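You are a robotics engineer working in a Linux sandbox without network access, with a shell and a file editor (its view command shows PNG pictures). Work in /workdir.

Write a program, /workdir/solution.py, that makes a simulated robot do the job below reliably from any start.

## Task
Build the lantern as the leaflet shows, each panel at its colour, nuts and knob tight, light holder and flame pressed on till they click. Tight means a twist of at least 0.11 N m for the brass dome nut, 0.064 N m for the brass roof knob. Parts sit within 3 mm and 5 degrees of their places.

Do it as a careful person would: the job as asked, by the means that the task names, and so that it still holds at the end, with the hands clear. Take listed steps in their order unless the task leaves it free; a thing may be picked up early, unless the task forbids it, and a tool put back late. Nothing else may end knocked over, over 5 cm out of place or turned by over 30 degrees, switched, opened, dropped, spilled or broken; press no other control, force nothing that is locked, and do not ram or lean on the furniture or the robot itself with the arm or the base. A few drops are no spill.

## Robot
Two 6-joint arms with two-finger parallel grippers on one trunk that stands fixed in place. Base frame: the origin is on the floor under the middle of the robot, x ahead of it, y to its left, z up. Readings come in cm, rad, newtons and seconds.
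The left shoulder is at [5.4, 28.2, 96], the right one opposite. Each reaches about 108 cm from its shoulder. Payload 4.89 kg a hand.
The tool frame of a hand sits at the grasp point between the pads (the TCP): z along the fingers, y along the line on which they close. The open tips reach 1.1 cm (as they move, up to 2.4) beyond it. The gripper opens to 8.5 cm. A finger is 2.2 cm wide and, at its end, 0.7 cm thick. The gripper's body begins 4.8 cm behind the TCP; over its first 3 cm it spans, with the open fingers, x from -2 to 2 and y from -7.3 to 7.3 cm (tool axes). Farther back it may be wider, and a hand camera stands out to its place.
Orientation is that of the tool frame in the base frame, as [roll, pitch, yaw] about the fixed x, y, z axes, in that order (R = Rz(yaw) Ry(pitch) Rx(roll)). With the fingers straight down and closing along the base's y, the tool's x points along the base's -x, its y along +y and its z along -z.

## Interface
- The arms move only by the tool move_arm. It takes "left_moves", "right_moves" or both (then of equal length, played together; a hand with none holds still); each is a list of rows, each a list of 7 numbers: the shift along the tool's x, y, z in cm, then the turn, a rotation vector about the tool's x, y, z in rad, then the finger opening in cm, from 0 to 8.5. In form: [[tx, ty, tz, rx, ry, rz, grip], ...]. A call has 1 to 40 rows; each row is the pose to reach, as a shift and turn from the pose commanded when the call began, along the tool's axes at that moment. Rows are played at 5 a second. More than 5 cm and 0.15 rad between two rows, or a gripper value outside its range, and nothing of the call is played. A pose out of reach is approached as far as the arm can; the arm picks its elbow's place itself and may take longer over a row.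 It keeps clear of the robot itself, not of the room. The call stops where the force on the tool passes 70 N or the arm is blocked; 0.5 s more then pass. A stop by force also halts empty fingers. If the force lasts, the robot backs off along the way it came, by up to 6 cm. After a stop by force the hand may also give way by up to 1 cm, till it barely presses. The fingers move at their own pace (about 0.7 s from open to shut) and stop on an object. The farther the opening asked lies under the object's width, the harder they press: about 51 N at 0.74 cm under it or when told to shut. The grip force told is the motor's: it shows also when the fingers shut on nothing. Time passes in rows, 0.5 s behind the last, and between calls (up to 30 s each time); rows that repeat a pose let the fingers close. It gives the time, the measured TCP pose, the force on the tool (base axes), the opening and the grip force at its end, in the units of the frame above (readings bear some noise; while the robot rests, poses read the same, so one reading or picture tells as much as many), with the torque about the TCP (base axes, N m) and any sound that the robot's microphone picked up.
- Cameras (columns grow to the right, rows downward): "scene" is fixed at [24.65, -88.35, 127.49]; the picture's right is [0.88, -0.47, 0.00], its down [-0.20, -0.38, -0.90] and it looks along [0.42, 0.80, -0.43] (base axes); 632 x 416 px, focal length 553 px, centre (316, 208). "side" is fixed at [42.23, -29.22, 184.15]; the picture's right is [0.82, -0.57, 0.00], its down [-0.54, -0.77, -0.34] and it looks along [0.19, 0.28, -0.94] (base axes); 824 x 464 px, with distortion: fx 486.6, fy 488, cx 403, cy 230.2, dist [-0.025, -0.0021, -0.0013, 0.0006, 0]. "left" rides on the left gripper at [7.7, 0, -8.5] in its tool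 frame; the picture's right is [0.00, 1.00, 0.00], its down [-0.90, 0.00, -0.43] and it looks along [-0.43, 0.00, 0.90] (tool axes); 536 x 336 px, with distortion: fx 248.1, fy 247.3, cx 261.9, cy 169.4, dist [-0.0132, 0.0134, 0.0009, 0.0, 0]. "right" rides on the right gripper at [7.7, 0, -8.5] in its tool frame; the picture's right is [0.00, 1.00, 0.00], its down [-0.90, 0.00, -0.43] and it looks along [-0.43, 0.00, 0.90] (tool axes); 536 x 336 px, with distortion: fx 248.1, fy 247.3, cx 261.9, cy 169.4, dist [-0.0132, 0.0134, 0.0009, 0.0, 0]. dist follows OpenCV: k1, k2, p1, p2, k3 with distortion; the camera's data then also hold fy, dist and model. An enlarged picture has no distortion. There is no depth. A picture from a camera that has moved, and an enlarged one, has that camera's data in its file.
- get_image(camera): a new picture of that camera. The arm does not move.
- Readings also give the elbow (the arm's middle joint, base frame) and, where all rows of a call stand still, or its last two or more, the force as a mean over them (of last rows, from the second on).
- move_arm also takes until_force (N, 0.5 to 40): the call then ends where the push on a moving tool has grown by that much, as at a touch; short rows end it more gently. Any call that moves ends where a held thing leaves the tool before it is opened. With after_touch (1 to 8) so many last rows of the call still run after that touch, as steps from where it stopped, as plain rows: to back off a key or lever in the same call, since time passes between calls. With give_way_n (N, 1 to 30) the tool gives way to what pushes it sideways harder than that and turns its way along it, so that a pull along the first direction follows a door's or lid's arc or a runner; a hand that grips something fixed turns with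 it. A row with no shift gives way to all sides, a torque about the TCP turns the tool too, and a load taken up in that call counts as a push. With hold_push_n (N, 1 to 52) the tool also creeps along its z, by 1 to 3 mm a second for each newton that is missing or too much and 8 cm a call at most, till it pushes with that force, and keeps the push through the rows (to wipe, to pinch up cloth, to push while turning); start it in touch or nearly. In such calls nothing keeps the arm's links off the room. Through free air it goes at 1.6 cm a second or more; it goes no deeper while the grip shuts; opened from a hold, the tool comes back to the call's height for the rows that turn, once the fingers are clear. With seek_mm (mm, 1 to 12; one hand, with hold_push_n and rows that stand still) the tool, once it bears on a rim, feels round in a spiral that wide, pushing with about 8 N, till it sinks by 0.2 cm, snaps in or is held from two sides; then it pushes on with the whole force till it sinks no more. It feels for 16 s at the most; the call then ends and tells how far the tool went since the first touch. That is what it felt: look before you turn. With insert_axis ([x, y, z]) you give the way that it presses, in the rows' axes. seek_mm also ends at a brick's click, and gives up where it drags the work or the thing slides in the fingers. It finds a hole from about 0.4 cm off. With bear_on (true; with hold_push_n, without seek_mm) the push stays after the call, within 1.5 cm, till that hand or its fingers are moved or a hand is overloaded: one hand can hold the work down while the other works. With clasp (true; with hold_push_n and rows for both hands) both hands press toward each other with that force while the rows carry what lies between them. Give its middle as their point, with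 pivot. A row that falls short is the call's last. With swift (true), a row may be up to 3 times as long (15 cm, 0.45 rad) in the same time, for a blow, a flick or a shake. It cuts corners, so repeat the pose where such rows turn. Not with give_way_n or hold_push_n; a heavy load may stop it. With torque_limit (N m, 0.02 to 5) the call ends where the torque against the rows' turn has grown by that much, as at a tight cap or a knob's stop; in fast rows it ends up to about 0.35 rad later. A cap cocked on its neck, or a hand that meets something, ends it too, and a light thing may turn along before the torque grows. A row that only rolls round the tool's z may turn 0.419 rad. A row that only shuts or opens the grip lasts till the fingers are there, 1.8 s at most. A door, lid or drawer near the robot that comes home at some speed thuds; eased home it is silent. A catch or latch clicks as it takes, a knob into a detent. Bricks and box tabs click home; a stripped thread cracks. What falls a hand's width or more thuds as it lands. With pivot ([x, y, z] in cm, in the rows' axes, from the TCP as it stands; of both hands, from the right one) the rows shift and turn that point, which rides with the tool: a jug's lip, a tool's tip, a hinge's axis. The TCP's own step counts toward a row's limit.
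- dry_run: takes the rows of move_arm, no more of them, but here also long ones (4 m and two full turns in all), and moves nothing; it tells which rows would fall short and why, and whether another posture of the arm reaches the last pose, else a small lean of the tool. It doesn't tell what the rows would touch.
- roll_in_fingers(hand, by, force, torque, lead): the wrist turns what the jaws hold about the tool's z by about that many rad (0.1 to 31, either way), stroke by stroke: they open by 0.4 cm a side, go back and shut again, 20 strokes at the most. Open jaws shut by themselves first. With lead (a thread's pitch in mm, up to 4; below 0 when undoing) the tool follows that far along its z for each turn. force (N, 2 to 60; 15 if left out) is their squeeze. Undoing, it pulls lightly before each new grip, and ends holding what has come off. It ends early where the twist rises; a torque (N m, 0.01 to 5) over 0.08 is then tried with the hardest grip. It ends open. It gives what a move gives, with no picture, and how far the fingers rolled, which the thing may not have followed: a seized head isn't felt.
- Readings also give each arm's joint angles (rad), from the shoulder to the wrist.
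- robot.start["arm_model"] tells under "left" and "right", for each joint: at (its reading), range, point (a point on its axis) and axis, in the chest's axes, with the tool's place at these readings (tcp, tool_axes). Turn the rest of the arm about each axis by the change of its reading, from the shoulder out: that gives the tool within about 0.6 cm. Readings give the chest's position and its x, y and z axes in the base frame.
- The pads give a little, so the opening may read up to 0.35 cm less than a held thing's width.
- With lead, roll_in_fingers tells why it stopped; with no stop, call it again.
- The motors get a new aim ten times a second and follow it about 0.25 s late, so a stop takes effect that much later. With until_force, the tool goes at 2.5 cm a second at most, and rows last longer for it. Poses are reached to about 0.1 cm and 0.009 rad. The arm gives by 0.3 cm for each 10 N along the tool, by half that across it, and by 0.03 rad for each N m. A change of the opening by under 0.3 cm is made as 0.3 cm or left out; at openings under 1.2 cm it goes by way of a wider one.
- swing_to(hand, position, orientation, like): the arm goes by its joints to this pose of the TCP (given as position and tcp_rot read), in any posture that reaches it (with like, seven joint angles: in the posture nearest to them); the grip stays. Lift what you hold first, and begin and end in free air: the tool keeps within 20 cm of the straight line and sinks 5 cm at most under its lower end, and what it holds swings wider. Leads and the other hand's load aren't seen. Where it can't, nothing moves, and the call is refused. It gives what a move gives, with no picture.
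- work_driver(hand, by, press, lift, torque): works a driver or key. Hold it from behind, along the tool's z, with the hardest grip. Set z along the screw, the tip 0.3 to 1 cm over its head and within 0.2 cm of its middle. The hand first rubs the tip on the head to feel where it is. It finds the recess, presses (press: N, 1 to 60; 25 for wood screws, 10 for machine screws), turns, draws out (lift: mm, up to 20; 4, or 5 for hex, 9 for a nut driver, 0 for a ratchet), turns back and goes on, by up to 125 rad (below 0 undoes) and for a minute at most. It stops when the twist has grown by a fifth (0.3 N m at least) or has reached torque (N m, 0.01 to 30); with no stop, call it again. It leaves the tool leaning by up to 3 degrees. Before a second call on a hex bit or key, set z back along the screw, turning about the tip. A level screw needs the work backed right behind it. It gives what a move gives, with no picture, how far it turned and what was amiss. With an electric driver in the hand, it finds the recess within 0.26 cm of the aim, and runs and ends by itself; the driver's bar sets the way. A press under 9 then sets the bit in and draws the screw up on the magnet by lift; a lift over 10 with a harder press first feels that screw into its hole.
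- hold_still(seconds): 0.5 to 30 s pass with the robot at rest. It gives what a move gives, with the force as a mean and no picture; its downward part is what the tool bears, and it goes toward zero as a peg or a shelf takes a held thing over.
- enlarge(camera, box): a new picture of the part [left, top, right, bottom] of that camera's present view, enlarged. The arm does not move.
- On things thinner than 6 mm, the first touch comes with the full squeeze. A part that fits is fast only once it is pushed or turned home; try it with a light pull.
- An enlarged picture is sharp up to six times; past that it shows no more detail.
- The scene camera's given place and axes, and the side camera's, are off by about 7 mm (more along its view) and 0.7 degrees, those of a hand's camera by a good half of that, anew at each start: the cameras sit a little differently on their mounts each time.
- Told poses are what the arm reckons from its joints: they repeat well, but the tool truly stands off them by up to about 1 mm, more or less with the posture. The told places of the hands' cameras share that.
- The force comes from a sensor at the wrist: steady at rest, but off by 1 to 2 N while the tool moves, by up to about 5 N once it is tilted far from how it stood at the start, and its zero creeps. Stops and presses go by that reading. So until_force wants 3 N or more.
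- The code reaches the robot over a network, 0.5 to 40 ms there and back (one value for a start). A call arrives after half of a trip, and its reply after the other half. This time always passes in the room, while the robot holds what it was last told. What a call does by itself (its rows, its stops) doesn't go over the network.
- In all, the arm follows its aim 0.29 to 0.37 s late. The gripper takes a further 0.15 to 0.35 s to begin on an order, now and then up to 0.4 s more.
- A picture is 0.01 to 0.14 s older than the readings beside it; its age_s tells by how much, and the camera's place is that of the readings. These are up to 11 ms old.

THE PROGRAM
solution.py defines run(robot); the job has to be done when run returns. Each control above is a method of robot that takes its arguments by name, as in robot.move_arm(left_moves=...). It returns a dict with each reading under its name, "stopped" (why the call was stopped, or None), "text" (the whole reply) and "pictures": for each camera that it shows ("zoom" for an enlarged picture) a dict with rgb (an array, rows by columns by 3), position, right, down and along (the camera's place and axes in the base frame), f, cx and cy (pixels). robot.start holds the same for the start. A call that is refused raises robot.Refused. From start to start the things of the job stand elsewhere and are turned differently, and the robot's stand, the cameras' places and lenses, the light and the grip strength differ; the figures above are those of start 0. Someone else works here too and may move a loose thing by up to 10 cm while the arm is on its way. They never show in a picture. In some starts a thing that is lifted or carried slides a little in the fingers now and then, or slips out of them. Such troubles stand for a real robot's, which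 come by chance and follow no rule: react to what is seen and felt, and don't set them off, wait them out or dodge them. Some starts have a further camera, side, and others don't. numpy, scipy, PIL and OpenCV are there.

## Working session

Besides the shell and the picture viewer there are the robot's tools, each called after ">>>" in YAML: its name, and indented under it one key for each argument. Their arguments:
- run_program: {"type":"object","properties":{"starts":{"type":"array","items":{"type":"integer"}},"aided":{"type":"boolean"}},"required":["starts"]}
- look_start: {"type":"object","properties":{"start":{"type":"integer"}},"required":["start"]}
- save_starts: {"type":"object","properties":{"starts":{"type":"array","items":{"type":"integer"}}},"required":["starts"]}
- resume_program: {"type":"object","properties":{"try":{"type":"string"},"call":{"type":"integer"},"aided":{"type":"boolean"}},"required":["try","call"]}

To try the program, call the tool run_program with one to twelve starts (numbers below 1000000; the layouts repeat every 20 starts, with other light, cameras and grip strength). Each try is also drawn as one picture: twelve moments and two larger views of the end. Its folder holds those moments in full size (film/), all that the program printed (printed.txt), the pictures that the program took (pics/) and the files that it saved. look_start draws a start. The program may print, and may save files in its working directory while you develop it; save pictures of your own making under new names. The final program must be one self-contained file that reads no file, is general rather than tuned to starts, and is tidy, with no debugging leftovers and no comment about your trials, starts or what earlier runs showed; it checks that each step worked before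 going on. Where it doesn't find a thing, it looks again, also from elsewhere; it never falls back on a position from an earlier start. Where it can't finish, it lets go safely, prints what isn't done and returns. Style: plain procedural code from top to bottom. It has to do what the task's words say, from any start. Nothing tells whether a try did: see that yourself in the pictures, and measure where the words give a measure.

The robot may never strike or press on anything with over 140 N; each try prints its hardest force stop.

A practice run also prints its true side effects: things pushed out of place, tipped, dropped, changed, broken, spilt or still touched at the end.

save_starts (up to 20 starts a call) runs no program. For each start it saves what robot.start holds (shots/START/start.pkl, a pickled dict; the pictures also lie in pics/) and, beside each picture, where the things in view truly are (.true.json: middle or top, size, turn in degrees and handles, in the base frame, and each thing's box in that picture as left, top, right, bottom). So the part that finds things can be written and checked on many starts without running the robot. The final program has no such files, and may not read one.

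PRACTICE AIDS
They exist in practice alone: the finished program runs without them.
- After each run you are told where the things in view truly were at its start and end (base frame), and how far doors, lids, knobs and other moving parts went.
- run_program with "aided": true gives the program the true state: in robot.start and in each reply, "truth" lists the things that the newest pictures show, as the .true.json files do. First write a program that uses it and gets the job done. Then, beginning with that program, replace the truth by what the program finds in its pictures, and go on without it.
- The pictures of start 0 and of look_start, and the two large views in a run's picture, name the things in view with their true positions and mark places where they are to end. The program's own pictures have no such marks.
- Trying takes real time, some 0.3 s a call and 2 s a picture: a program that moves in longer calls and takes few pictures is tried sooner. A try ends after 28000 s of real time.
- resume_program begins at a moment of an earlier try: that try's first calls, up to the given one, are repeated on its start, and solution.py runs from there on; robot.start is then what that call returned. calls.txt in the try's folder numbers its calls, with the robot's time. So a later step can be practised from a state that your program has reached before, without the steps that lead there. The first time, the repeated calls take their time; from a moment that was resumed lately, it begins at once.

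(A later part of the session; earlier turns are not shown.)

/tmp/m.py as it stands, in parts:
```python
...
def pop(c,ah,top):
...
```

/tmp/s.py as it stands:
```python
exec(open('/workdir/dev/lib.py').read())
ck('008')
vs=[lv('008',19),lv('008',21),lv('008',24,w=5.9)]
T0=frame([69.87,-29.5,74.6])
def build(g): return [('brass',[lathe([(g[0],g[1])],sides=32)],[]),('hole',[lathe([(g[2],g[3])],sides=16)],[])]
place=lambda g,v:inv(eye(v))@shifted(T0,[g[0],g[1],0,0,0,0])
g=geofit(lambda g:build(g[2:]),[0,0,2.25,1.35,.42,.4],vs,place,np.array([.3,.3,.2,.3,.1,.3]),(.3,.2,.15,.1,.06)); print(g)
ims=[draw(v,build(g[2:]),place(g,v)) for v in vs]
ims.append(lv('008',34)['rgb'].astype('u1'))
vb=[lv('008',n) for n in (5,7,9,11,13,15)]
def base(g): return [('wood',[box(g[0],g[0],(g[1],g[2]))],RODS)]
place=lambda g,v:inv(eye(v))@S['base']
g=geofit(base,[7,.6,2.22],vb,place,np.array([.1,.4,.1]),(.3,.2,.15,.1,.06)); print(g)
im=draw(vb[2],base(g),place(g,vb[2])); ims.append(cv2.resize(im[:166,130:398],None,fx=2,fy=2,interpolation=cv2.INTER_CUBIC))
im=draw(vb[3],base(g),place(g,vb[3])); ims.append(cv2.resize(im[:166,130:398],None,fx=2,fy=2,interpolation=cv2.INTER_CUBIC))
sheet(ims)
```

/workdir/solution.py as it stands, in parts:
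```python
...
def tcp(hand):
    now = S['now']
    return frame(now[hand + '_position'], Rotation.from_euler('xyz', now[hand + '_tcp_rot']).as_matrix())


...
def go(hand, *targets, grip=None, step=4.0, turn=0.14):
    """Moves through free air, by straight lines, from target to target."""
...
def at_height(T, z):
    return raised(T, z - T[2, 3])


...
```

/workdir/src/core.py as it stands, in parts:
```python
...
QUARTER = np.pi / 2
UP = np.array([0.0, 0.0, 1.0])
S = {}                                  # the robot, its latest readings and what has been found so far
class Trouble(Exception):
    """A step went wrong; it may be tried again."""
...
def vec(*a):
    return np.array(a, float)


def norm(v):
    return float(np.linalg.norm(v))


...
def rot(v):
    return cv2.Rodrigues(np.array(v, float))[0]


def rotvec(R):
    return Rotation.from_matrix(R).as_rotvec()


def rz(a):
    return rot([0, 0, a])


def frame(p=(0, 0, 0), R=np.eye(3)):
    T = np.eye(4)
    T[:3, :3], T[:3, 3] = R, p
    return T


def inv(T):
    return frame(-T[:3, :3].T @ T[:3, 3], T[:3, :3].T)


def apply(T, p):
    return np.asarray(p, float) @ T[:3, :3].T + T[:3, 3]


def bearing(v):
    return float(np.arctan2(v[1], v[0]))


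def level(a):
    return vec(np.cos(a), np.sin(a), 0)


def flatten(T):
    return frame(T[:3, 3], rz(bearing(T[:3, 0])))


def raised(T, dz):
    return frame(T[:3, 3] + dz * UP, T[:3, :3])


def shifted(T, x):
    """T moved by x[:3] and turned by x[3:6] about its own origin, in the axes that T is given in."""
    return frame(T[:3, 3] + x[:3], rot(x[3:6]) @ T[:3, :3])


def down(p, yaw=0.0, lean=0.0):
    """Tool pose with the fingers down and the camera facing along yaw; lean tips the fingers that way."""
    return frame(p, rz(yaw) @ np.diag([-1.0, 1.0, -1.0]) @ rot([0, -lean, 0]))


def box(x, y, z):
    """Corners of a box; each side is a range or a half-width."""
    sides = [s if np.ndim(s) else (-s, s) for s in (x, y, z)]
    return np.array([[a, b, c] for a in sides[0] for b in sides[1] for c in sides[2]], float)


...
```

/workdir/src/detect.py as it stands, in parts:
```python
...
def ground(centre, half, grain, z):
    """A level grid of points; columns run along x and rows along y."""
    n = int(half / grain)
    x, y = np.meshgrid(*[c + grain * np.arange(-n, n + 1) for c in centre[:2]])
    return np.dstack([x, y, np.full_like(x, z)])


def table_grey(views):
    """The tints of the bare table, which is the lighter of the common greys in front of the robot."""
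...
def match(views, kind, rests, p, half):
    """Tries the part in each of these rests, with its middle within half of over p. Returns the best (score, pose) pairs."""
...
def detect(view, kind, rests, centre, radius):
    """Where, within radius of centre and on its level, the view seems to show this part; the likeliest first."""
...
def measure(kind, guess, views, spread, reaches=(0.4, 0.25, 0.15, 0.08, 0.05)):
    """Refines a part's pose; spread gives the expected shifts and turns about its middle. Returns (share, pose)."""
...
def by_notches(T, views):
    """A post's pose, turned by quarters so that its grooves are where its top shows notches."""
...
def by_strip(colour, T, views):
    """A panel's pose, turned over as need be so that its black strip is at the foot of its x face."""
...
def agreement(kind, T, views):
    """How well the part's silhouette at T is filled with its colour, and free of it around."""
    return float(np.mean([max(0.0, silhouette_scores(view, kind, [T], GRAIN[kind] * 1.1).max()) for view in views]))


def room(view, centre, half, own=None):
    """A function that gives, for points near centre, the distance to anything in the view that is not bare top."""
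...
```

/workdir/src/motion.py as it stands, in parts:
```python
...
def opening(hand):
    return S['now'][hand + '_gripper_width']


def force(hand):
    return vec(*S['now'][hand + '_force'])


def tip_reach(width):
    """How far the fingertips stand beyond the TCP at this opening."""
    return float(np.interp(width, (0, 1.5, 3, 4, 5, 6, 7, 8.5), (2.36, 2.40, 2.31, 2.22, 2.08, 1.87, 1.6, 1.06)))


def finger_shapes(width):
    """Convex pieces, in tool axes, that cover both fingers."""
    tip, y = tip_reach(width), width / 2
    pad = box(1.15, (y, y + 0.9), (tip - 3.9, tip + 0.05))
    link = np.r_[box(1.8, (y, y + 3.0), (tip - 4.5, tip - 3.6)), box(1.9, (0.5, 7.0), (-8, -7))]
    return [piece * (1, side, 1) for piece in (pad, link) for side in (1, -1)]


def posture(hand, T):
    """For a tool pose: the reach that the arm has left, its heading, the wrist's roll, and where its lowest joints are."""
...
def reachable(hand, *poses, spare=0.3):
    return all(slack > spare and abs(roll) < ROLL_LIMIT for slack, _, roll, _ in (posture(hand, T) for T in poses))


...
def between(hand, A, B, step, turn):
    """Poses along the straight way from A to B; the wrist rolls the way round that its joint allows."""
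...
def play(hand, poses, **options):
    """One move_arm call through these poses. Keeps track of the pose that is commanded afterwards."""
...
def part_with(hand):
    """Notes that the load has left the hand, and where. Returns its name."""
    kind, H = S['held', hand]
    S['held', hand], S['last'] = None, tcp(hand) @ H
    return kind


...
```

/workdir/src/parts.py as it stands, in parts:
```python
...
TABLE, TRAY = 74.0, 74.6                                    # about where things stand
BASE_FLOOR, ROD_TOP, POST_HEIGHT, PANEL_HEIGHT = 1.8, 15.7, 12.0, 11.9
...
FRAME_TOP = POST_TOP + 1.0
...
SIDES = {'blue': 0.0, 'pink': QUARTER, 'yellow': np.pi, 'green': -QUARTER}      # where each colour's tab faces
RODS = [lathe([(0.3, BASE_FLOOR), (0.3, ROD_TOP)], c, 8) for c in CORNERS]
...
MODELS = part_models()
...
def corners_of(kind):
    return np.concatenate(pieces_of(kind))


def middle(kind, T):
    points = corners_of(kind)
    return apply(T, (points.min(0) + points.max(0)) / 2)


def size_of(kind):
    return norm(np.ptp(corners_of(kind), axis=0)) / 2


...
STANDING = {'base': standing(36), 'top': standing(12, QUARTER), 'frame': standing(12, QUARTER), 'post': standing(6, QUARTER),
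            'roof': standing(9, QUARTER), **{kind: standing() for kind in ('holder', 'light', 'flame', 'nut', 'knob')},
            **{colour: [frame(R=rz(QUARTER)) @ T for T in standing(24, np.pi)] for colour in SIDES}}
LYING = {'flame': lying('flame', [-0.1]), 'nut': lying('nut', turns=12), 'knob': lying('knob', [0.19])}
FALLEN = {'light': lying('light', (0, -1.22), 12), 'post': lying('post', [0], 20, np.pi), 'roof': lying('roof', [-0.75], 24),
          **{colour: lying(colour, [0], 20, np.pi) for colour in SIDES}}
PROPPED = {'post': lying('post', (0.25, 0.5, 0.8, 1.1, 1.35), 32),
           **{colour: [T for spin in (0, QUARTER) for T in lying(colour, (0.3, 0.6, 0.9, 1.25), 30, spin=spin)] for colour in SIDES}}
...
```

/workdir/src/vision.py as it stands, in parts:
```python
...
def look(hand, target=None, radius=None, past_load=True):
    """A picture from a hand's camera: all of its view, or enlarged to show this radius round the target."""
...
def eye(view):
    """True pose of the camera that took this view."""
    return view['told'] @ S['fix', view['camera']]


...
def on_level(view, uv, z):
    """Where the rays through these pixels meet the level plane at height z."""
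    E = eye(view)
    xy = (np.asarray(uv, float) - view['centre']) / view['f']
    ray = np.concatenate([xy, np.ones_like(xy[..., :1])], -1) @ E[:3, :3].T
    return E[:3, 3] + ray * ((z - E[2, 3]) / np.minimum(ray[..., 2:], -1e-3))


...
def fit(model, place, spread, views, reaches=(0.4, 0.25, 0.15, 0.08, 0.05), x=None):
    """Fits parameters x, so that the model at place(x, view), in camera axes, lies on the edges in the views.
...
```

View /workdir/start0/pics/000_side.png

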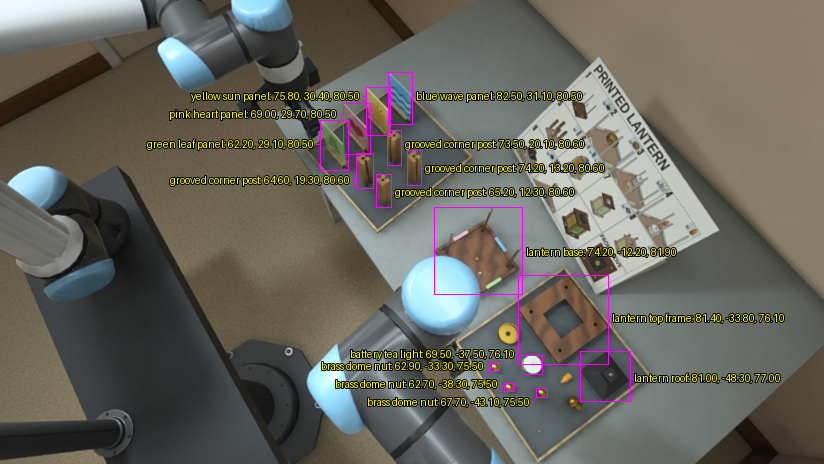

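```bash
cd /workdir && cat > src/handle.py <<'EOF'


# ---------------------------------------------------------------- getting about

BODY = [box(2.0, 7.3, (-10.0, -4.8)), box((-5.4, 0), 3.0, (-11.7, -8.0)), box((0, 9.5), 2.0, (-11.3, -8.0)),
        box(3.8, 3.8, (-16.0, -10.0)), box(5.0, 5.0, (-30.0, -16.0))]           # the hand behind its fingers, in tool axes
JOINT_RADIUS = 5.5
OUTWARD = {'left': vec(0, 1, 0), 'right': vec(0, -1, 0)}


def hand_boxes(width):
    """Corners of boxes, in tool axes, that cover the hand at this opening; the two pads come first."""
    y, tip = width / 2, tip_reach(width)
    finger = box(1.15, (y, y + 0.9), (tip - 3.9, tip)), box(1.8, (y, y + 3.0), (-4.8, tip - 3.6))
    return np.array([piece * (1, side, 1) for piece in finger for side in (1, -1)] + BODY)


def filled(pieces):
    """Points all through the boxes round these pieces."""
    grids = [np.meshgrid(*[np.linspace(low, high, int((high - low) / 1.3) + 2) for low, high in zip(piece.min(0), piece.max(0))])
             for piece in pieces]
    return np.concatenate([np.stack(grid, -1).reshape(-1, 3) for grid in grids])


def obstacles():
    """Points on the leaflet, the lantern and the tall loose parts."""
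    leaflet = [S['leaflet'] + (z / 2, y, z) for y in range(-22, 23, 2) for z in range(0, 28, 2)]
    return np.concatenate([leaflet, apply(S['base'], filled(RIM + RODS + S['built'])), *S['things'].values()])


def hand_gap(G, width, points):
    """How far a hand with its tool at G stays from these points."""
    boxes, q = hand_boxes(width), apply(inv(G), points)
    gaps = np.maximum(0, np.maximum(boxes.min(1)[:, None] - q, q - boxes.max(1)[:, None]))
    return float(np.sqrt((gaps ** 2).sum(2).min()))


def clearance(hand, G, width, points):
    """How far hand and wrist stay from these points and, the pads apart, from the table."""
    joints = posture(hand, G)[3]
    wrist = min(np.linalg.norm(points - joints[:, None], axis=2).min(), joints[:, 2].min() - TRAY) - JOINT_RADIUS
    return min(hand_gap(G, width, points), wrist, apply(G, hand_boxes(width)[2:])[..., 2].min() - TRAY)


def within_reach(hand, T):
    """T with the fingers tipped away from the shoulder as far as it takes to get there."""
    axis = np.cross(level(bearing(T[:3, 3] - S['shoulder', hand])), UP)
    tipped = [shifted(T, np.r_[0, 0, 0, a * axis]) for a in np.arange(0, 0.9, 0.05)]
    return next((M for M in tipped if posture(hand, M)[0] > 0.6), tipped[-1])


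def skyline():
    return TABLE + max(piece[:, 2].max() for piece in RODS + S['built'])


def safe_height(hand, T):
    """The TCP height at which the hand, turned like T, and its load pass over everything."""
    lowest_point = (np.r_[hand_boxes(0.0), hand_boxes(8.5)] @ T[2, :3]).min() - 1.3
    if S['held', hand]:
        kind, H = S['held', hand]
        lowest_point = min(lowest_point, lowest(kind, T @ H) - T[2, 3] - 3.0)
    return skyline() - lowest_point


def above(hand, T, height=0.0):
    return within_reach(hand, at_height(T, max(T[2, 3], height, safe_height(hand, T))))


def travel(hand, T, grip=None, alone=True):
    """Up, across and down to T. Unless the hands are to meet, the other one gets out of the way first."""
    if alone:
        park(OTHER[hand])
    start = S['aim', hand]
    height = max(safe_height(hand, M) for M in [start] + between(hand, start, T, 200, 0.3))
    if start[2, 3] < height - 0.2:
        go(hand, above(hand, start, height))
    top = above(hand, T, height)
    go(hand, top, grip=grip)
    if top[2, 3] > T[2, 3] + 0.01:
        go(hand, T)


def park(hand):
    """Takes a hand to its own side; with a load it stays over the table."""
    place = S['leaflet'] - (22, 0, 0) + 34 * OUTWARD[hand] if S['held', hand] else vec(52, -5, 0) + 43 * OUTWARD[hand]
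    home = at_height(down(place), 108)
    if norm(S['aim', hand] - home) > 0.5:
        travel(hand, home, alone=False)


def lower(hand, distance, limit=4.0, step=0.3, way=-UP):
    """Goes straight down, or along way, until something is felt. Returns how much of the distance is left."""
    goal = S['aim', hand][:3, 3] + distance * way
    for _ in range(int(np.ceil(distance / step / 40))):
        start = S['aim', hand]
        left = (goal - start[:3, 3]) @ way
        shifts = np.linspace(0, left, int(abs(left) / step) + 2)[1:41]
        if play(hand, [frame(d * way) @ start for d in shifts], until_force=limit)['stopped']:
            break
    return float((goal - tcp(hand)[:3, 3]) @ way)


def settle(hand, T, tolerance=0.04):
    """Works off what the hand, or the foot of its load, is left beside where the pose T would have it."""
    point = S['held', hand][1][:3, 3] if S['held', hand] else np.zeros(3)
    for _ in range(5):
        miss = (apply(T, point) - apply(tcp(hand), point)) * (1, 1, 0)
        if norm(miss) < tolerance:
            break
        there = frame(miss) @ S['aim', hand]
        play(hand, [raised(there, 0.2), there])


def ease(hand):
    """Lifts the hand until it no longer presses."""
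    for _ in range(4):
        if force(hand)[2] > 2.5:
            play(hand, [raised(S['aim', hand], 0.03 * force(hand)[2])] * 2)
    S['aim', hand] = frame(tcp(hand)[:3, 3], S['aim', hand][:3, :3])


def set_fingers(hand, width):
    S['grip', hand] = min(8.5, width)
    play(hand, [S['aim', hand]] * 3)


def let_go(hand, spare=1.2):
    if S['held', hand]:
        part_with(hand)
    set_fingers(hand, opening(hand) + spare)


# ---------------------------------------------------------------- looking for things

# Expected errors of a pose, and how far the edges are sought in each round when it is only roughly known.
FIRM, LOOSE, ASKEW = (0.3, 0.3, 0.15, 0.01, 0.01, 0.03), (0.6, 0.6, 0.5, 0.06, 0.06, 0.25), (0.6, 0.6, 0.6, 0.3, 0.3, 0.3)
COARSE = (0.8, 0.6, 0.4, 0.25, 0.15, 0.08, 0.05)
LOOK_ALIKES = ('flame', 'nut', 'knob')
# Where the hands look from: x and y from where the base stood, and the height.
LOOKOUTS = {'right': [(-8, -27, 104), (-17, -36, 106), (2, -32, 100), (-14, -6, 106), (-14, 20, 104), (-10, -52, 106)],
            'left': [(-13, 32, 110), (-20, 22, 110), (-4, 34, 104), (-18, 44, 108), (-12, 6, 106)]}
SPACES = {'right': [(-14, -30, 106), (-10, -48, 106), (-14, 4, 106)], 'left': [(-12, 6, 106), (-16, 20, 108)]}


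def lookout(hand, place):
    return within_reach(hand, down(S['leaflet'] * (1, 1, 0) - (14.5, 0, 0) + place))


def lookouts(kind):
    """Hands and tool poses from which to survey the table, beginning where this part is laid out."""
    if 'leaflet' not in S:
        return [('right', down(p)) for p in ((62, -14, 110), (72, -20, 104), (58, -30, 112), (62, 0, 108))]
    hands = ('left', 'right') if kind in ('post', *SIDES) else ('right', 'left')
    return [(hand, lookout(hand, place)) for hand in hands for place in LOOKOUTS[hand]]


def hand_for(p):
    """The hand that is to look closely at this place: the right one, unless the left gets there more easily."""
    slack = {hand: posture(hand, down(p + 8 * UP))[0] for hand in OTHER}
    return 'right' if slack['right'] > min(2.0, slack['left']) else 'left'


def alike(kind):
    return LOOK_ALIKES if kind in LOOK_ALIKES else (kind,)


def is_loose(kind, T):
    """False for parts of the lantern, drawings on the leaflet, places out of reach, and where nothing would bear a part."""
    if 'leaflet' not in S:
        return True
    p = middle(kind, T)
    over, high = np.abs(apply(inv(S['base']), p)[:2]).max() < 7, lowest(kind, T) > TABLE + 1.3
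    on_leaflet = p[0] > S['leaflet'][0] - 1.0 and abs(p[1] - S['leaflet'][1]) < 24
    built = any(norm(p - middle(other, S['base'] @ P)) < 1.8 for other, P in S['done'] if other in alike(kind))
    return (over == high or over and size_of(kind) > 5) and not (on_leaflet or built) and posture(hand_for(p), down(p))[0] > -12


def take_stock(view, kinds):
    """Notes where tall parts stand, as the hands have to keep clear of them."""
    for kind in kinds:
        found = detect(view, kind, STANDING[kind], on_level(view, view['centre'], GROUND), 24)
        for n, T in enumerate([T for score, T in found if score > 0.55 and is_loose(kind, T)][:4 if kind == 'post' else 1]):
            S['things'][kind, n] = apply(T, filled([corners_of(kind)]))


def strike_off(kind, T):
    """Forgets where a part stood that is about to be taken; of a post, the pin that it stood on remains."""
    for (other, n), points in list(S['things'].items()):
        if other == kind and (kind != 'post' or norm(points.mean(0) - middle(kind, T)) < 2.5):
            del S['things'][kind, n]
            if kind == 'post':
                S['things']['pin', n] = points[np.argsort(points[:, 2])[:8]].mean(0) + box(0.4, 0.4, (0, 2))


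def survey(hand, T):
    """A wide view from this pose."""
    travel(hand, T, grip=None if S['held', hand] else 8.5)
    view = look(hand)
    S.setdefault(('grey', hand), table_grey([view]))
    if hand == 'right' and ('roof', 0) in S['things']:
        take_stock(view, ['roof'])
    return view


def likely(view, kind, centre, radius, least):
    """The few poses round centre in which the view seems most to show the part. After trouble it may lie anyhow, also on the lantern."""
    fallen = S['attempt'] > 0 and 'leaflet' in S
    rests = [T for group in (STANDING, LYING, FALLEN, PROPPED)[:4 if fallen else 2] for T in group.get(kind, [])]
    areas = [(vec(*centre[:2], GROUND), radius, 3)]
    if fallen and norm((S['base'][:3, 3] - centre)[:2]) < radius + 5:
        areas += [(apply(S['base'], z * UP), 4, 1) for z in (BASE_FLOOR, 4.2, FRAME_TOP)]
    found = []
    for place, reach, count in areas:
        hits = [(score - 0.1 * norm((middle(kind, T) - centre)[:2]) / radius, T)
                for score, T in detect(view, kind, rests, place, reach) if score > least and is_loose(kind, T)]
        found += sorted(hits, key=lambda hit: -hit[0])[:count]
    return [T for _, T in sorted(found, key=lambda hit: -hit[0])]


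def spot(kind, least):
    """Yields likely poses of a loose part: first near where it was last, then wherever a hand's camera can see."""
    if S['last'] is not None:
        last, p = S['last'], middle(kind, S['last'])
        hand = hand_for(p)
        for yaw in (0.0, 1.6, -1.6):
            T = above(hand, down(p, bearing(p - S['shoulder', hand]) + yaw), skyline() + 9)
            yield from likely(survey(hand, T), kind, p, 13, least)
        yield last
    for hand, T in lookouts(kind):
        view = survey(hand, T)
        yield from likely(view, kind, on_level(view, view['centre'], GROUND), 26, least)


def examine(kind, guess, half):
    """Measures a part, which is within half of the guess, from close by. Returns how sure that is, its pose and the views."""
    p = middle(kind, guess)
    hand, views, found = hand_for(p), [], [(0.0, kind, guess)]
    for yaw in (QUARTER, 0.0):
        travel(hand, above(hand, down(p, yaw)), grip=None if S['held', hand] else 8.5)
        views.append(look(hand, p, size_of(kind) + half))
    floor = vec(*p[:2], lowest(kind, guess))
    for other in alike(kind):
        for rests, spread in ((STANDING, LOOSE), (LYING, ASKEW), (STANDING, ASKEW), (FALLEN, ASKEW), (PROPPED, ASKEW)):
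            for _, T in match(views, other, rests[other], floor, half)[:1] if other in rests else ():
                share, T = measure(other, T, views, spread, COARSE)
                found.append(((share + agreement(other, T, views) + 0.1 * (spread is LOOSE)) * (share > 0.25), other, T))
    quality, other, T = max(found, key=lambda f: f[0])
    if kind == 'post':
        T = turned_over(kind, T) if T[2, 2] < 0 else T
        T = measure(kind, by_notches(T, views), views, LOOSE)[1] if T[2, 2] > 0.85 else T
    if norm(T[:3, 2] - UP) * min(size_of(kind), 7) < (0.5 if kind in SIDES else 0.25):
        T = frame(middle(kind, T) - middle(kind, flatten(T))) @ flatten(T)
    return quality * (other == kind), by_strip(kind, T, views) if kind in SIDES else T, views


def locate(kind):
    """Finds a loose part. Returns its pose and close views of it."""
    for least, enough in ((0.45, 0.9), (0.32, 0.75)):
        tried, best = [], (enough, None, None)
        for guess in spot(kind, least):
            if all(norm(middle(kind, guess) - p) > 1.0 for p in tried):
                tried.append(middle(kind, guess))
                quality, T, views = examine(kind, guess, max(2.2, 0.6 * size_of(kind)))
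                quality -= 0.1 * sum(norm(G[:3, 3] - middle(kind, T)) < size_of(kind) + 3 for G in S['failed'][1:])
                if quality > best[0] and is_loose(kind, T):
                    best = quality, T, views
                if best[0] > 1.1:
                    break
        if best[1] is not None:
            return best[1:]
    raise Trouble('the %s is not to be found' % kind)


def calibrate(hand, kind):
    """Finds how the hand's camera really sits, from views of one part all round. Returns that part's pose."""
    for guess in spot(kind, 0.4):
        target = middle(kind, guess)
        ahead = bearing(target - S['shoulder', hand])
        views = []
        for yaw, lean in ((1.5, 0), (1.2, 0.4), (0, 0.45), (-1.2, 0.4), (-1.5, 0), (0, 0)):
            T = down(target, ahead + yaw, lean)
            T[:3, 3] -= T[:3, 2] * (safe_height(hand, T) + 0.5 - target[2]) / np.cos(lean)
            travel(hand, within_reach(hand, T))
            views.append(look(hand, target, size_of(kind) + 0.5))
        matches = match(views[-1:], kind, STANDING[kind], vec(*target[:2], guess[2, 3]), 2.0)
        start = matches[0][1] if matches else guess
        x, share = fit(MODELS[kind], lambda x, view: inv(view['told'] @ shifted(np.eye(4), x)) @ shifted(start, np.r_[x[6:9], 0, 0, x[9]]),
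                       [0.4] * 3 + [0.01] * 3 + [1.0, 1.0, 0.4, 0.15], views, (1.4, 1.2, 1.0, 0.8, 0.6, 0.4, 0.25, 0.15, 0.1, 0.06))
        if share > 0.5:
            S['fix', hand] = shifted(np.eye(4), x)
            return shifted(start, np.r_[x[6:9], 0, 0, x[9]])
    raise Trouble('the %s is not to be found' % kind)


# ---------------------------------------------------------------- choosing a grip

# Where a standing part is gripped: its width there, and the height of the fingertips over its foot.
GRIPS = {'holder': (4.5, 0.3), 'light': (3.8, 1.0), 'flame': (1.28, 0.3), 'post': (2.2, 7.8), 'frame': (3.81, -0.2),
         'nut': (1.75, 0.3), 'roof': (2.36, 2.9), 'knob': (2.2, 0.6)}
# A part on its side: its width, how far from its foot it is gripped, and the tilt from which it rights itself when stood up.
SIDE_GRIPS = {'flame': (1.28, 0.8, 0.2), 'nut': (1.75, 1.1, 0.25), 'knob': (2.2, 1.7, 0.05), 'light': (3.8, 1.4, 0.5),
              'post': (2.2, 9.5, 0.0), 'roof': (7.38, 0.9, 0.7)}
# A panel by its faces: the lean of the fingers in its plane, and how far aside and how high their tips are.
FACE_GRIPS = [(0, 0, 7.9), (0, 1.8, 9.0), (0, 0, 9.8), (1.05, 2.0, 5.5), (0.9, 2.0, 5.5), (1.2, 2.0, 5.5), (QUARTER, 2.0, 5.0),
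              (2.1, 2.0, 4.5), (2.6, 1.5, 3.6), (np.pi, 0, 4.0), (np.pi, 0, 2.2), (0.6, 1.5, 8.0)]
MOST_LEAN = 1.05                        # beyond this the hand's body would touch the table
PANEL_WIDTH = 8.6                       # a little more than the jaws open by themselves


def tips_at(p, yaw, lean, width):
    """The tool pose that puts the middle of the fingertips at p."""
    return down(p, yaw, lean) @ frame((0, 0, -tip_reach(width)))


def face_grips():
    """Costs and tool poses, in a panel's frame, of the grips on its faces."""
    return [(0.08 * n, tips_at((0, -side * y, z), camera * side * QUARTER, camera * lean, 0.3))
            for n, (lean, y, z) in enumerate(FACE_GRIPS) for side in ((1, -1) if y else (1,)) for camera in (1, -1)]


def edge_grips(kind, T):
    """Costs and tool poses that put one fingertip on the top beside a flat panel, and the other just over it."""
    floor, grips = lowest(kind, T), []
    for side in (1, -1):
        near, far = (apply(T, (0, side * y, PANEL_HEIGHT / 2)) for y in (PANEL_WIDTH / 2, -PANEL_WIDTH / 2))
        across, tilt = level(bearing(far - near)), np.arcsin(min(0.6, (far[2] + 0.65 - floor) / 8.5))
        tip = vec(*near[:2], floor) - 0.5 * across
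        R = rot(tilt * np.cross(across, UP))
        centre = tip + R @ (4.25 * across)
        grips += [(2 * tilt + 0.3 * abs(near[2] - floor), frame(centre, R) @ tips_at((0, 0, 0), bearing(across) + a, 0, 8.5)) for a in (QUARTER, -QUARTER)]
    return grips


def side_grips(kind, T):
    """Ways to grip a part on its side: leaning over its head to stand it up, or else just to move it."""
    (width, along, slack), tilt, yaw = SIDE_GRIPS[kind], np.arccos(T[2, 2]), bearing(-T[:3, 2])
    P = frame(R=rz(yaw + np.pi) @ rot([0, tilt, 0]))
    P = frame(middle(kind, T) - middle(kind, P)) @ P
    best, p = np.clip(tilt - MOST_LEAN - slack, 0, 0.6), apply(P, along * UP)
    p[2] = max(lowest(kind, P) + 0.12, p[2] - 1.8)
    skews = (0, 0.15, -0.15) + (0.4, -0.4, 0.7, -0.7) * (kind in LOOK_ALIKES)
    return [(2 * abs(skew) + 0.2 * abs(lean - best) + 0.5 * (tilt - lean > MOST_LEAN + slack + 0.01) + 0.3 * (camera < 0), P,
             tips_at(p + 1.1 * abs(np.sin(lean)) * UP, yaw + skew + np.pi * (camera < 0), camera * lean, width), width)
            for lean in {best, 0.0, 0.7, -0.6} for skew in skews for camera in (1, -1)]


def ways_to_grip(kind, T):
    """The ways to close the fingers on a part at rest: (cost, the part's pose, the tool's pose, the width gripped)."""
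    if kind in SIDES:
        by_faces = [(cost, T, T @ G, 0.3) for cost, G in face_grips()] if abs(T[2, 0]) < 0.92 else []
        return by_faces + [(cost + 2, T, G, PANEL_WIDTH) for cost, G in edge_grips(kind, T) if abs(T[2, 0]) > 0.85]
    if T[2, 2] < 0.85 and kind in SIDE_GRIPS:
        return side_grips(kind, T) + (side_grips(kind, turned_over(kind, T)) if kind == 'post' and T[2, 2] < 0.15 else [])
    width, height = GRIPS[kind]
    if kind == 'frame':
        return [(0.0, T, T @ tips_at(5.1 * level(a) + height * UP, a + b, 0, width), width) for a in SIDES.values() for b in (QUARTER, -QUARTER)]
    yaws = SIDES.values() if kind in ('post', 'roof') else np.arange(24) * np.pi / 12
    return [(abs(lean), T, T @ tips_at((height + 0.9 * abs(lean)) * UP, a, lean, width), width) for a in yaws for lean in (0, 0.4, -0.4, 0.75, -0.75)]


def is_ready(hand, H, goals):
    """Whether a part that sits in this hand at H can be brought straight to one of the goals."""
    return hand == 'right' and H[2, 2] < -0.95 and any(reachable(hand, T @ inv(H)) for T in goals)


def detour(hand, kind, H, width, goals):
    """The cost of the handling that is still needed with a part that sits in this hand at H."""
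    if is_ready(hand, H, goals):
        return 0.1 * min(abs(posture(hand, T @ inv(H))[2]) for T in goals)
    if kind in SIDES:
        giving = apply(inv(H), filled(hand_boxes(width)))
        return 1.5 if hand == 'left' and all(hand_gap(G, 2.4, giving) > 0.3 for _, G in face_grips()[:2]) else 3.5
    return 1.5 + 0.3 * (hand == 'left')


def way_out(G):
    """The direction from which the fingers come: from above, unless they close aslant."""
    return UP if abs(G[2, 1]) < 0.05 else -G[:3, 2]


def choose_grip(kind, T, views, goals):
    """The grip that leaves most room and least work. Returns the hand, the part's pose, the tool's, the width and the opening."""
    floor, tall = lowest(kind, T), obstacles()
    rooms = [room(view, vec(*middle(kind, T)[:2], floor + 0.6), size_of(kind) + 4, (kind, T)) for view in views]
    options = [(cost + detour(hand, kind, inv(G) @ P, width, goals) + 0.05 * abs(posture(hand, G)[2]) + 0.5 * max(0, G[:3, 2] @ OUTWARD[hand])
                + sum(norm(G - other) < 1.0 for other in S['failed']), hand, P, G, width)
               for cost, P, G, width in ways_to_grip(kind, T) for hand in OTHER if G[2, 2] < 0.05 and reachable(hand, G, frame(3 * way_out(G)) @ G)]
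    least, best = np.inf, None
    for cost, hand, P, G, width in sorted(options, key=lambda option: option[0]):
        for spare in (1.4, 0.7) if cost < least else ():
            gap = min(8.5, width + spare)
            free = min(clearance(hand, frame(d * way_out(G)) @ G, gap, tall) for d in (0, 3, 7, 11))
            tips = apply(G, filled(hand_boxes(gap)[:2]))
            tips = tips[tips[:, 2] < floor + 1.8]
            bare = np.mean([np.clip(distance(tips).min(), -0.7, 0.7) for distance in rooms]) if len(tips) else 0.7
            total = cost + 0.4 * (1.4 - spare) + 0.7 - bare + 1.5 * max(0, 0.8 - free)
            if free > 0.05 and total < least:
                least, best = total, (hand, P, G, width, gap)
    if best is None:
        raise Trouble('the %s lies where no hand can take it' % kind)
    return best


# ---------------------------------------------------------------- taking, handing over and putting down

def close_on(hand, kind, T, G, width):
    """Shuts the fingers on the part at T. The hand is near G, and the pads draw the part in line with them."""
    set_fingers(hand, width - 0.14 if kind == 'light' else 8.2 if width == PANEL_WIDTH else 0.0)      # the tea light's shell is thin
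    if abs(opening(hand) - width) > 0.27:
        raise Trouble('the fingers did not close on the %s' % kind)
    miss = inv(tcp(hand)) @ G
    S['held', hand] = kind, frame(miss[:3, 3] * (1, 0, 1), rot(rotvec(miss[:3, :3]) * (0, 1, 0))) @ inv(G) @ T
    S['width', hand] = opening(hand)


def straddle(hand, kind, T):
    """Rubs the lower fingertip along the top toward a flat panel, which spreads the jaws, and lays the other one down beyond it.

    Returns the poses of the panel and the tool.
    """
    start = S['aim', hand]
    side = np.sign(start[2, 1])
    across, tilt = level(bearing(side * start[:3, 1])), np.arcsin(abs(start[2, 1]))
    tip = frame(apply(start, (0, -4.25 * side, tip_reach(8.5))))

    def slid(distance, turn):
        return frame(distance * across) @ shifted(tip, np.r_[0, 0, 0, turn * np.cross(UP, across)]) @ inv(tip) @ start

    go(hand, slid(0.8, 0), step=0.2)
    play(hand, [slid(0.8, 0)] * 8 + [slid(0.8 + 1.3 * t, tilt * np.clip(1.6 * t - 0.5, 0, 1)) for t in np.linspace(0, 1, 26)],
         hold_push_n=max(1.0, 6 + force(hand)[2]))
    G = tcp(hand)
    return frame(((G[:3, 3] - middle(kind, T)) @ across) * across) @ T, G


def take(kind, T, views, goals):
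    """Grips a part that was just measured, with whichever hand suits, and lifts it a little."""
    strike_off(kind, T)
    S['last'] = T
    hand, T, G, width, gap = choose_grip(kind, T, views, goals)
    S['failed'].append(G)
    out, pads = way_out(G), apply(G, np.concatenate(hand_boxes(gap)[:2]))
    rest = 0.8 + (apply(T, corners_of(kind)) @ out).max() - (pads @ out).min()
    travel(hand, frame(rest * out) @ G, grip=gap)
    sight = [look(hand, apply(G, (0, 0, 2)), min(size_of(kind), 5) + 1)]
    share, now = measure(kind, T, sight, FIRM)
    if share < 0.25 or norm(now[:3, 3] - T[:3, 3]) > 0.5:
        raise Trouble('the %s is no longer where it was seen' % kind)
    now = measure(kind, now, views + sight * 2, FIRM, (0.2, 0.15, 0.08, 0.05))[1]
    deeper = 0.45 if pads[:, 2].min() < lowest(kind, T) + 0.15 and kind != 'frame' else 0.0      # then the tips feel for the top
    T, G = (frame(middle(kind, now) - middle(kind, T)) @ M for M in (T, G))
    settle(hand, frame(rest * out) @ G, 0.06)
    short = lower(hand, (S['aim', hand] - G)[:3, 3] @ out + deeper, 3.0, 0.2 if deeper else 0.35, -out)
    if short > deeper + min(0.15 + 0.15 * len(S['failed']), 0.7):
        raise Trouble('something is in the way of the fingers at the %s' % kind)
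    if deeper:
        go(hand, raised(S['aim', hand], 0.08))
    if width == PANEL_WIDTH:
        T, G = straddle(hand, kind, T)
    close_on(hand, kind, T, G, width)
    if lower(hand, 3.0, 4.0 if kind in LOOK_ALIKES else 25.0, 0.5, UP) > 1.5:
        let_go(hand)
        raise Trouble('the %s is stuck' % kind)
    S['failed'].pop()


def check_hold(hand, least=0.3):
    """Measures how the load sits in the fingers now; it may have slid down or tipped in them."""
    kind, H = S['held', hand]
    if opening(hand) < S['width', hand] - 0.25:
        raise Trouble('the %s slipped out of the fingers' % part_with(hand))
    view = look(hand, middle(kind, tcp(hand) @ H), size_of(kind) + 1.0, past_load=False)
    pivot, fall = frame((0, 0, 1.2)), -tcp(hand)[2, :3] * (1, 0, 1)

    def refit(slide, tip, spread, reaches, bonus):
        def sits(x):
            return shifted(pivot, x) @ frame(R=rot([0, tip, 0])) @ inv(pivot) @ frame(slide * fall) @ H

        x, share = fit(MODELS[kind], lambda x, view: inv(eye(view)) @ view['tool'] @ sits(x), spread, [view], reaches)
        return share + bonus, share, sits(x)

    slides = np.arange(0, min(3.0, size_of(kind)), 0.7)
    tries = [refit(0, 0, (0.06, 0.04, 0.04, 0.005, 0.012, 0.02), COARSE[3:], 0.1)]
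    if tries[0][1] < 0.85:
        tries += [refit(slide, 0, (0.2, 0.04, 0.5, 0.005, 0.03, 0.02), COARSE[1:], 0) for slide in slides]
    if max(share for _, share, _ in tries) < 0.55:
        tries += [refit(slide, tip, (0.3, 0.04, 0.5, 0.005, 0.15, 0.02), COARSE[1:], -0.05) for slide in slides[::2] for tip in (0, 0.15, -0.15)]
    _, share, now = max(tries, key=lambda t: t[0])
    if share < least:
        raise Trouble('the %s does not sit in the fingers as it should' % kind)
    S['held', hand] = kind, now if share > 0.3 else H
    return S['held', hand][1]


def bring(hand, T, least=0.3):
    """Carries the load to 2.5 over the pose T, looking how it sits. Returns the tool pose that would put it at T."""
    travel(hand, above(hand, T @ inv(S['held', hand][1])))
    travel(hand, raised(T @ inv(check_hold(hand, least)), 2.5))
    G = T @ inv(check_hold(hand, least))
    go(hand, raised(G, 2.5))
    return G


def ways_to_set_down(kind, H):
    """Costs and orientations of the tool that stand the load up, or else lay it down with its head to the robot."""
    angle = np.arctan2(H[0, 2], -H[2, 2])
    upright, flat = (np.clip(a, -MOST_LEAN, MOST_LEAN) for a in (-angle, np.copysign(QUARTER, angle) - angle))
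    leans = [(0.0, -angle)] * int(abs(angle) < MOST_LEAN or kind == 'post') + [(4.0, flat)]
    if kind in SIDE_GRIPS and MOST_LEAN < abs(angle) < MOST_LEAN + SIDE_GRIPS[kind][2] + 0.12:
        leans.append((0.3, upright))
    turns = [(cost, down((0, 0, 0), yaw, lean)) for cost, lean in leans for yaw in np.arange(-np.pi, np.pi, np.pi / 10)]
    return [(cost + (G @ H)[0, 2] * (cost > 1) + 0.1 * abs(bearing(-G[:3, 0])), G) for cost, G in turns]


def free_place(hand):
    """A pose in which the load rests on a bare piece of top that the right hand can get at."""
    (kind, H), tall, best = S['held', hand], obstacles(), (np.inf, None)
    for place in SPACES[hand]:
        centre = vec(*lookout(hand, place)[:2, 3], TRAY)
        distance = room(survey(hand, lookout(hand, place)), centre, 30)
        spots = ground(centre, 16, 1.0, TRAY).reshape(-1, 3)
        spots = spots[(spots[:, 0] > S['leaflet'][0] - 30.5) & (distance(spots) > 1.0)]
        options = []
        for cost, G in ways_to_set_down(kind, H) if len(spots) else ():
            G = frame(-vec(*middle(kind, G @ H)[:2], lowest(kind, G @ H))) @ G
            load, body = apply(G @ H, filled([corners_of(kind)])), apply(G, filled(hand_boxes(opening(hand) + 1.2)))
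            bare = np.min([distance(spots + (*xy, 0)) - margin for points, margin in ((load, 3.5), (body[body[:, 2] < 3.5], 0.8))
                           for xy in np.unique(np.round(points[:, :2]), axis=0)], 0)
            options += [(cost + 1.5 * max(0, -b) - 0.2 * min(b, 2) + 0.02 * norm(p - centre), frame(p) @ G, p) for p, b in zip(spots, bare)]
        for cost, G, p in sorted(options, key=lambda option: option[0]):
            if cost > best[0]:
                break
            if reachable(hand, G, raised(G, 10), spare=1.0) and reachable('right', down(p + 11 * UP), spare=2.5) and \
                    np.linalg.norm((tall - p)[:, :2], axis=1).min() > 5 and clearance(hand, raised(G, 1), opening(hand) + 1.2, tall) > 1.0:
                best = cost, G @ H
        if best[0] < 1.0:
            break
    if best[1] is None:
        raise Trouble('there is no free place to put the %s' % kind)
    return best[1]


def set_down(hand):
    """Puts the load on a free place, upright if the grip allows."""
    kind = S['held', hand][0]
    check_hold(hand, 0)
    bring(hand, free_place(hand), 0)
    lower(hand, 5.0, 3.0, 0.25)
    let_go(hand)
    go(hand, raised(S['aim', hand] @ frame((0, 0, -5.0 if kind == 'post' else -3.5)), 0.5))


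def meeting(giver, goals):
    """Where the other hand can take over a panel. Returns the panel's pose, the grip on it and tool poses to see its faces from."""
    (kind, H), taker, tall = S['held', giver], OTHER[giver], obstacles()
    giving = apply(inv(H), filled(hand_boxes(opening(giver) + 0.5)))
    grips = sorted(((cost + detour(taker, kind, inv(G), 0.3, goals) + sum(norm(G - other) < 1.0 for other in S['failed']), G)
                    for cost, G in face_grips() if hand_gap(G, 2.4, giving) > 0.3), key=lambda grip: grip[0])
    swings = [np.zeros(3)] + [a * level(b) for a in (0.3, 0.6, 0.9) for b in np.arange(8) * np.pi / 4]
    places = [(0.03 * back + 0.04 * up, vec(S['leaflet'][0] - back, S['base'][1, 3] + 14.5, skyline() + up)) for back in (19, 23, 27) for up in (2, 5, 9)]
    options = []
    for cost, grip in grips[:4]:
        for swing in swings:
            for yaw in np.arange(12) * np.pi / 6:
                P = frame(R=rot(swing)) @ down((0, 0, 0), yaw) @ inv(grip)
                gives, takes = (P @ inv(H))[:3, 2], (P @ grip)[:3, 2]
                strain = 1.5 * norm(swing) + 2 * max(0, gives[2] + 0.4) + (gives - takes) @ OUTWARD[giver] - 0.3 * gives[0]
                options += [(cost + strain + extra, frame(p - middle(kind, P)) @ P, grip) for extra, p in places]
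    for _, P, grip in sorted(options, key=lambda option: option[0]):
        own, G = [P @ inv(H) @ frame((0, 0, -d)) for d in (0, 10)], P @ grip
        if not (reachable(giver, *own, spare=1.0) and reachable(taker, G, G @ frame((0, 0, -7)), spare=1.0)):
            continue
        other = apply(P, giving)
        sights = [V for V in (G @ frame((0, 0, -7), rz(a)) for a in (QUARTER, -QUARTER))
                  if reachable(taker, V) and abs(posture(taker, V)[2] - posture(taker, G)[2]) < 2 and clearance(taker, V, 2.4, other) > 1.5]
        if sights and min(clearance(giver, M, opening(giver), tall) for M in own) > 2 and min(clearance(taker, M, 2.4, tall) for M in [G] + sights) > 2:
            return P, grip, sights
    raise Trouble('the hands cannot meet to pass the %s panel' % kind)


def hand_over(giver, goals):
    """Passes a panel to the other hand. If it turns out to be the other way round, that is only noted."""
    kind, H, taker = S['held', giver][0], check_hold(giver, 0), OTHER[giver]
    T, grip, sights = meeting(giver, goals)
    near = T @ grip @ frame((0, 0, -7))
    aside = frame(22 * OUTWARD[taker]) @ near
    S['failed'].append(grip)
    travel(giver, T @ inv(H))
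    travel(taker, aside, grip=2.4, alone=False)
    T, views = tcp(giver) @ check_hold(giver, 0), []
    try:
        go(taker, near)
        for V in sights + [near]:
            go(taker, V)
            views.append(look(taker, middle(kind, T), 7.5))
            views[-1]['fingers'] += [apply(inv(eye(views[-1])) @ tcp(giver), piece) for piece in finger_shapes(opening(giver))]
        share, T = max((measure(kind, raised(T, -slide), views, LOOSE, COARSE) for slide in (0, 1, 2)), key=lambda m: m[0])
        if share < 0.35:
            raise Trouble('the %s panel is not in the %s hand as it should be' % (kind, giver))
        S['held', giver] = kind, inv(tcp(giver)) @ by_strip(kind, T, views)
        if norm(tcp(giver) @ S['held', giver][1] - T) < 0.1:
            go(taker, T @ grip @ frame((0, 0, -5.5)))
            if lower(taker, 5.5, way=(T @ grip)[:3, 2]) > 1.0:
                raise Trouble('something is in the way of the fingers at the %s panel' % kind)
            close_on(taker, kind, T, T @ grip, 0.3)
            let_go(giver, 2.0)
        S['failed'].pop()
    finally:
        if S['held', taker]:
            go(giver, S['aim', giver] @ frame((0, 0, -10)))
            park(giver)
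        else:
            set_fingers(taker, 2.4)
            go(taker, near, aside)


def carrier():
    return next((hand for hand in OTHER if S['held', hand]), None)


def fetch(kind, goals):
    """Gets a part into the right hand so that it can be brought to one of the goals. Now and then, after trouble, it is gripped anew."""
    anew = S['attempt'] % 3 == 0 and carrier()
    for _ in range(8):
        hand = carrier()
        if not hand:
            take(kind, *locate(kind), goals)
        elif is_ready(hand, S['held', hand][1], goals) and not anew:
            return
        elif kind in SIDES:
            hand_over(hand, goals)
        else:
            set_down(hand)
        anew = False
    raise Trouble('the %s does not come to sit right in the hand' % kind)
EOF
python3 - <<'EOF'
exec(open('/workdir/dev/ed.py').read())
import os; os.chdir('/workdir')
print(open('dev/ed.py').read())
EOF
```

```text
def sub(f,a,b,n=1):
    p='/workdir/'+(f if '/' in f else 'src/%s.py'%f); s=open(p).read()
    assert s.count(a)>=1,('missing',f,a[:70])
    assert n==0 or s.count(a)==n,('count',s.count(a),a[:70])
    open(p,'w').write(s.replace(a,b))
def redo(f,start,end,b):
    p='/workdir/'+(f if '/' in f else 'src/%s.py'%f); s=open(p).read()
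    i=s.index(start); j=s.index(end,i+1) if end else len(s)
    open(p,'w').write(s[:i]+b+s[j:])
```

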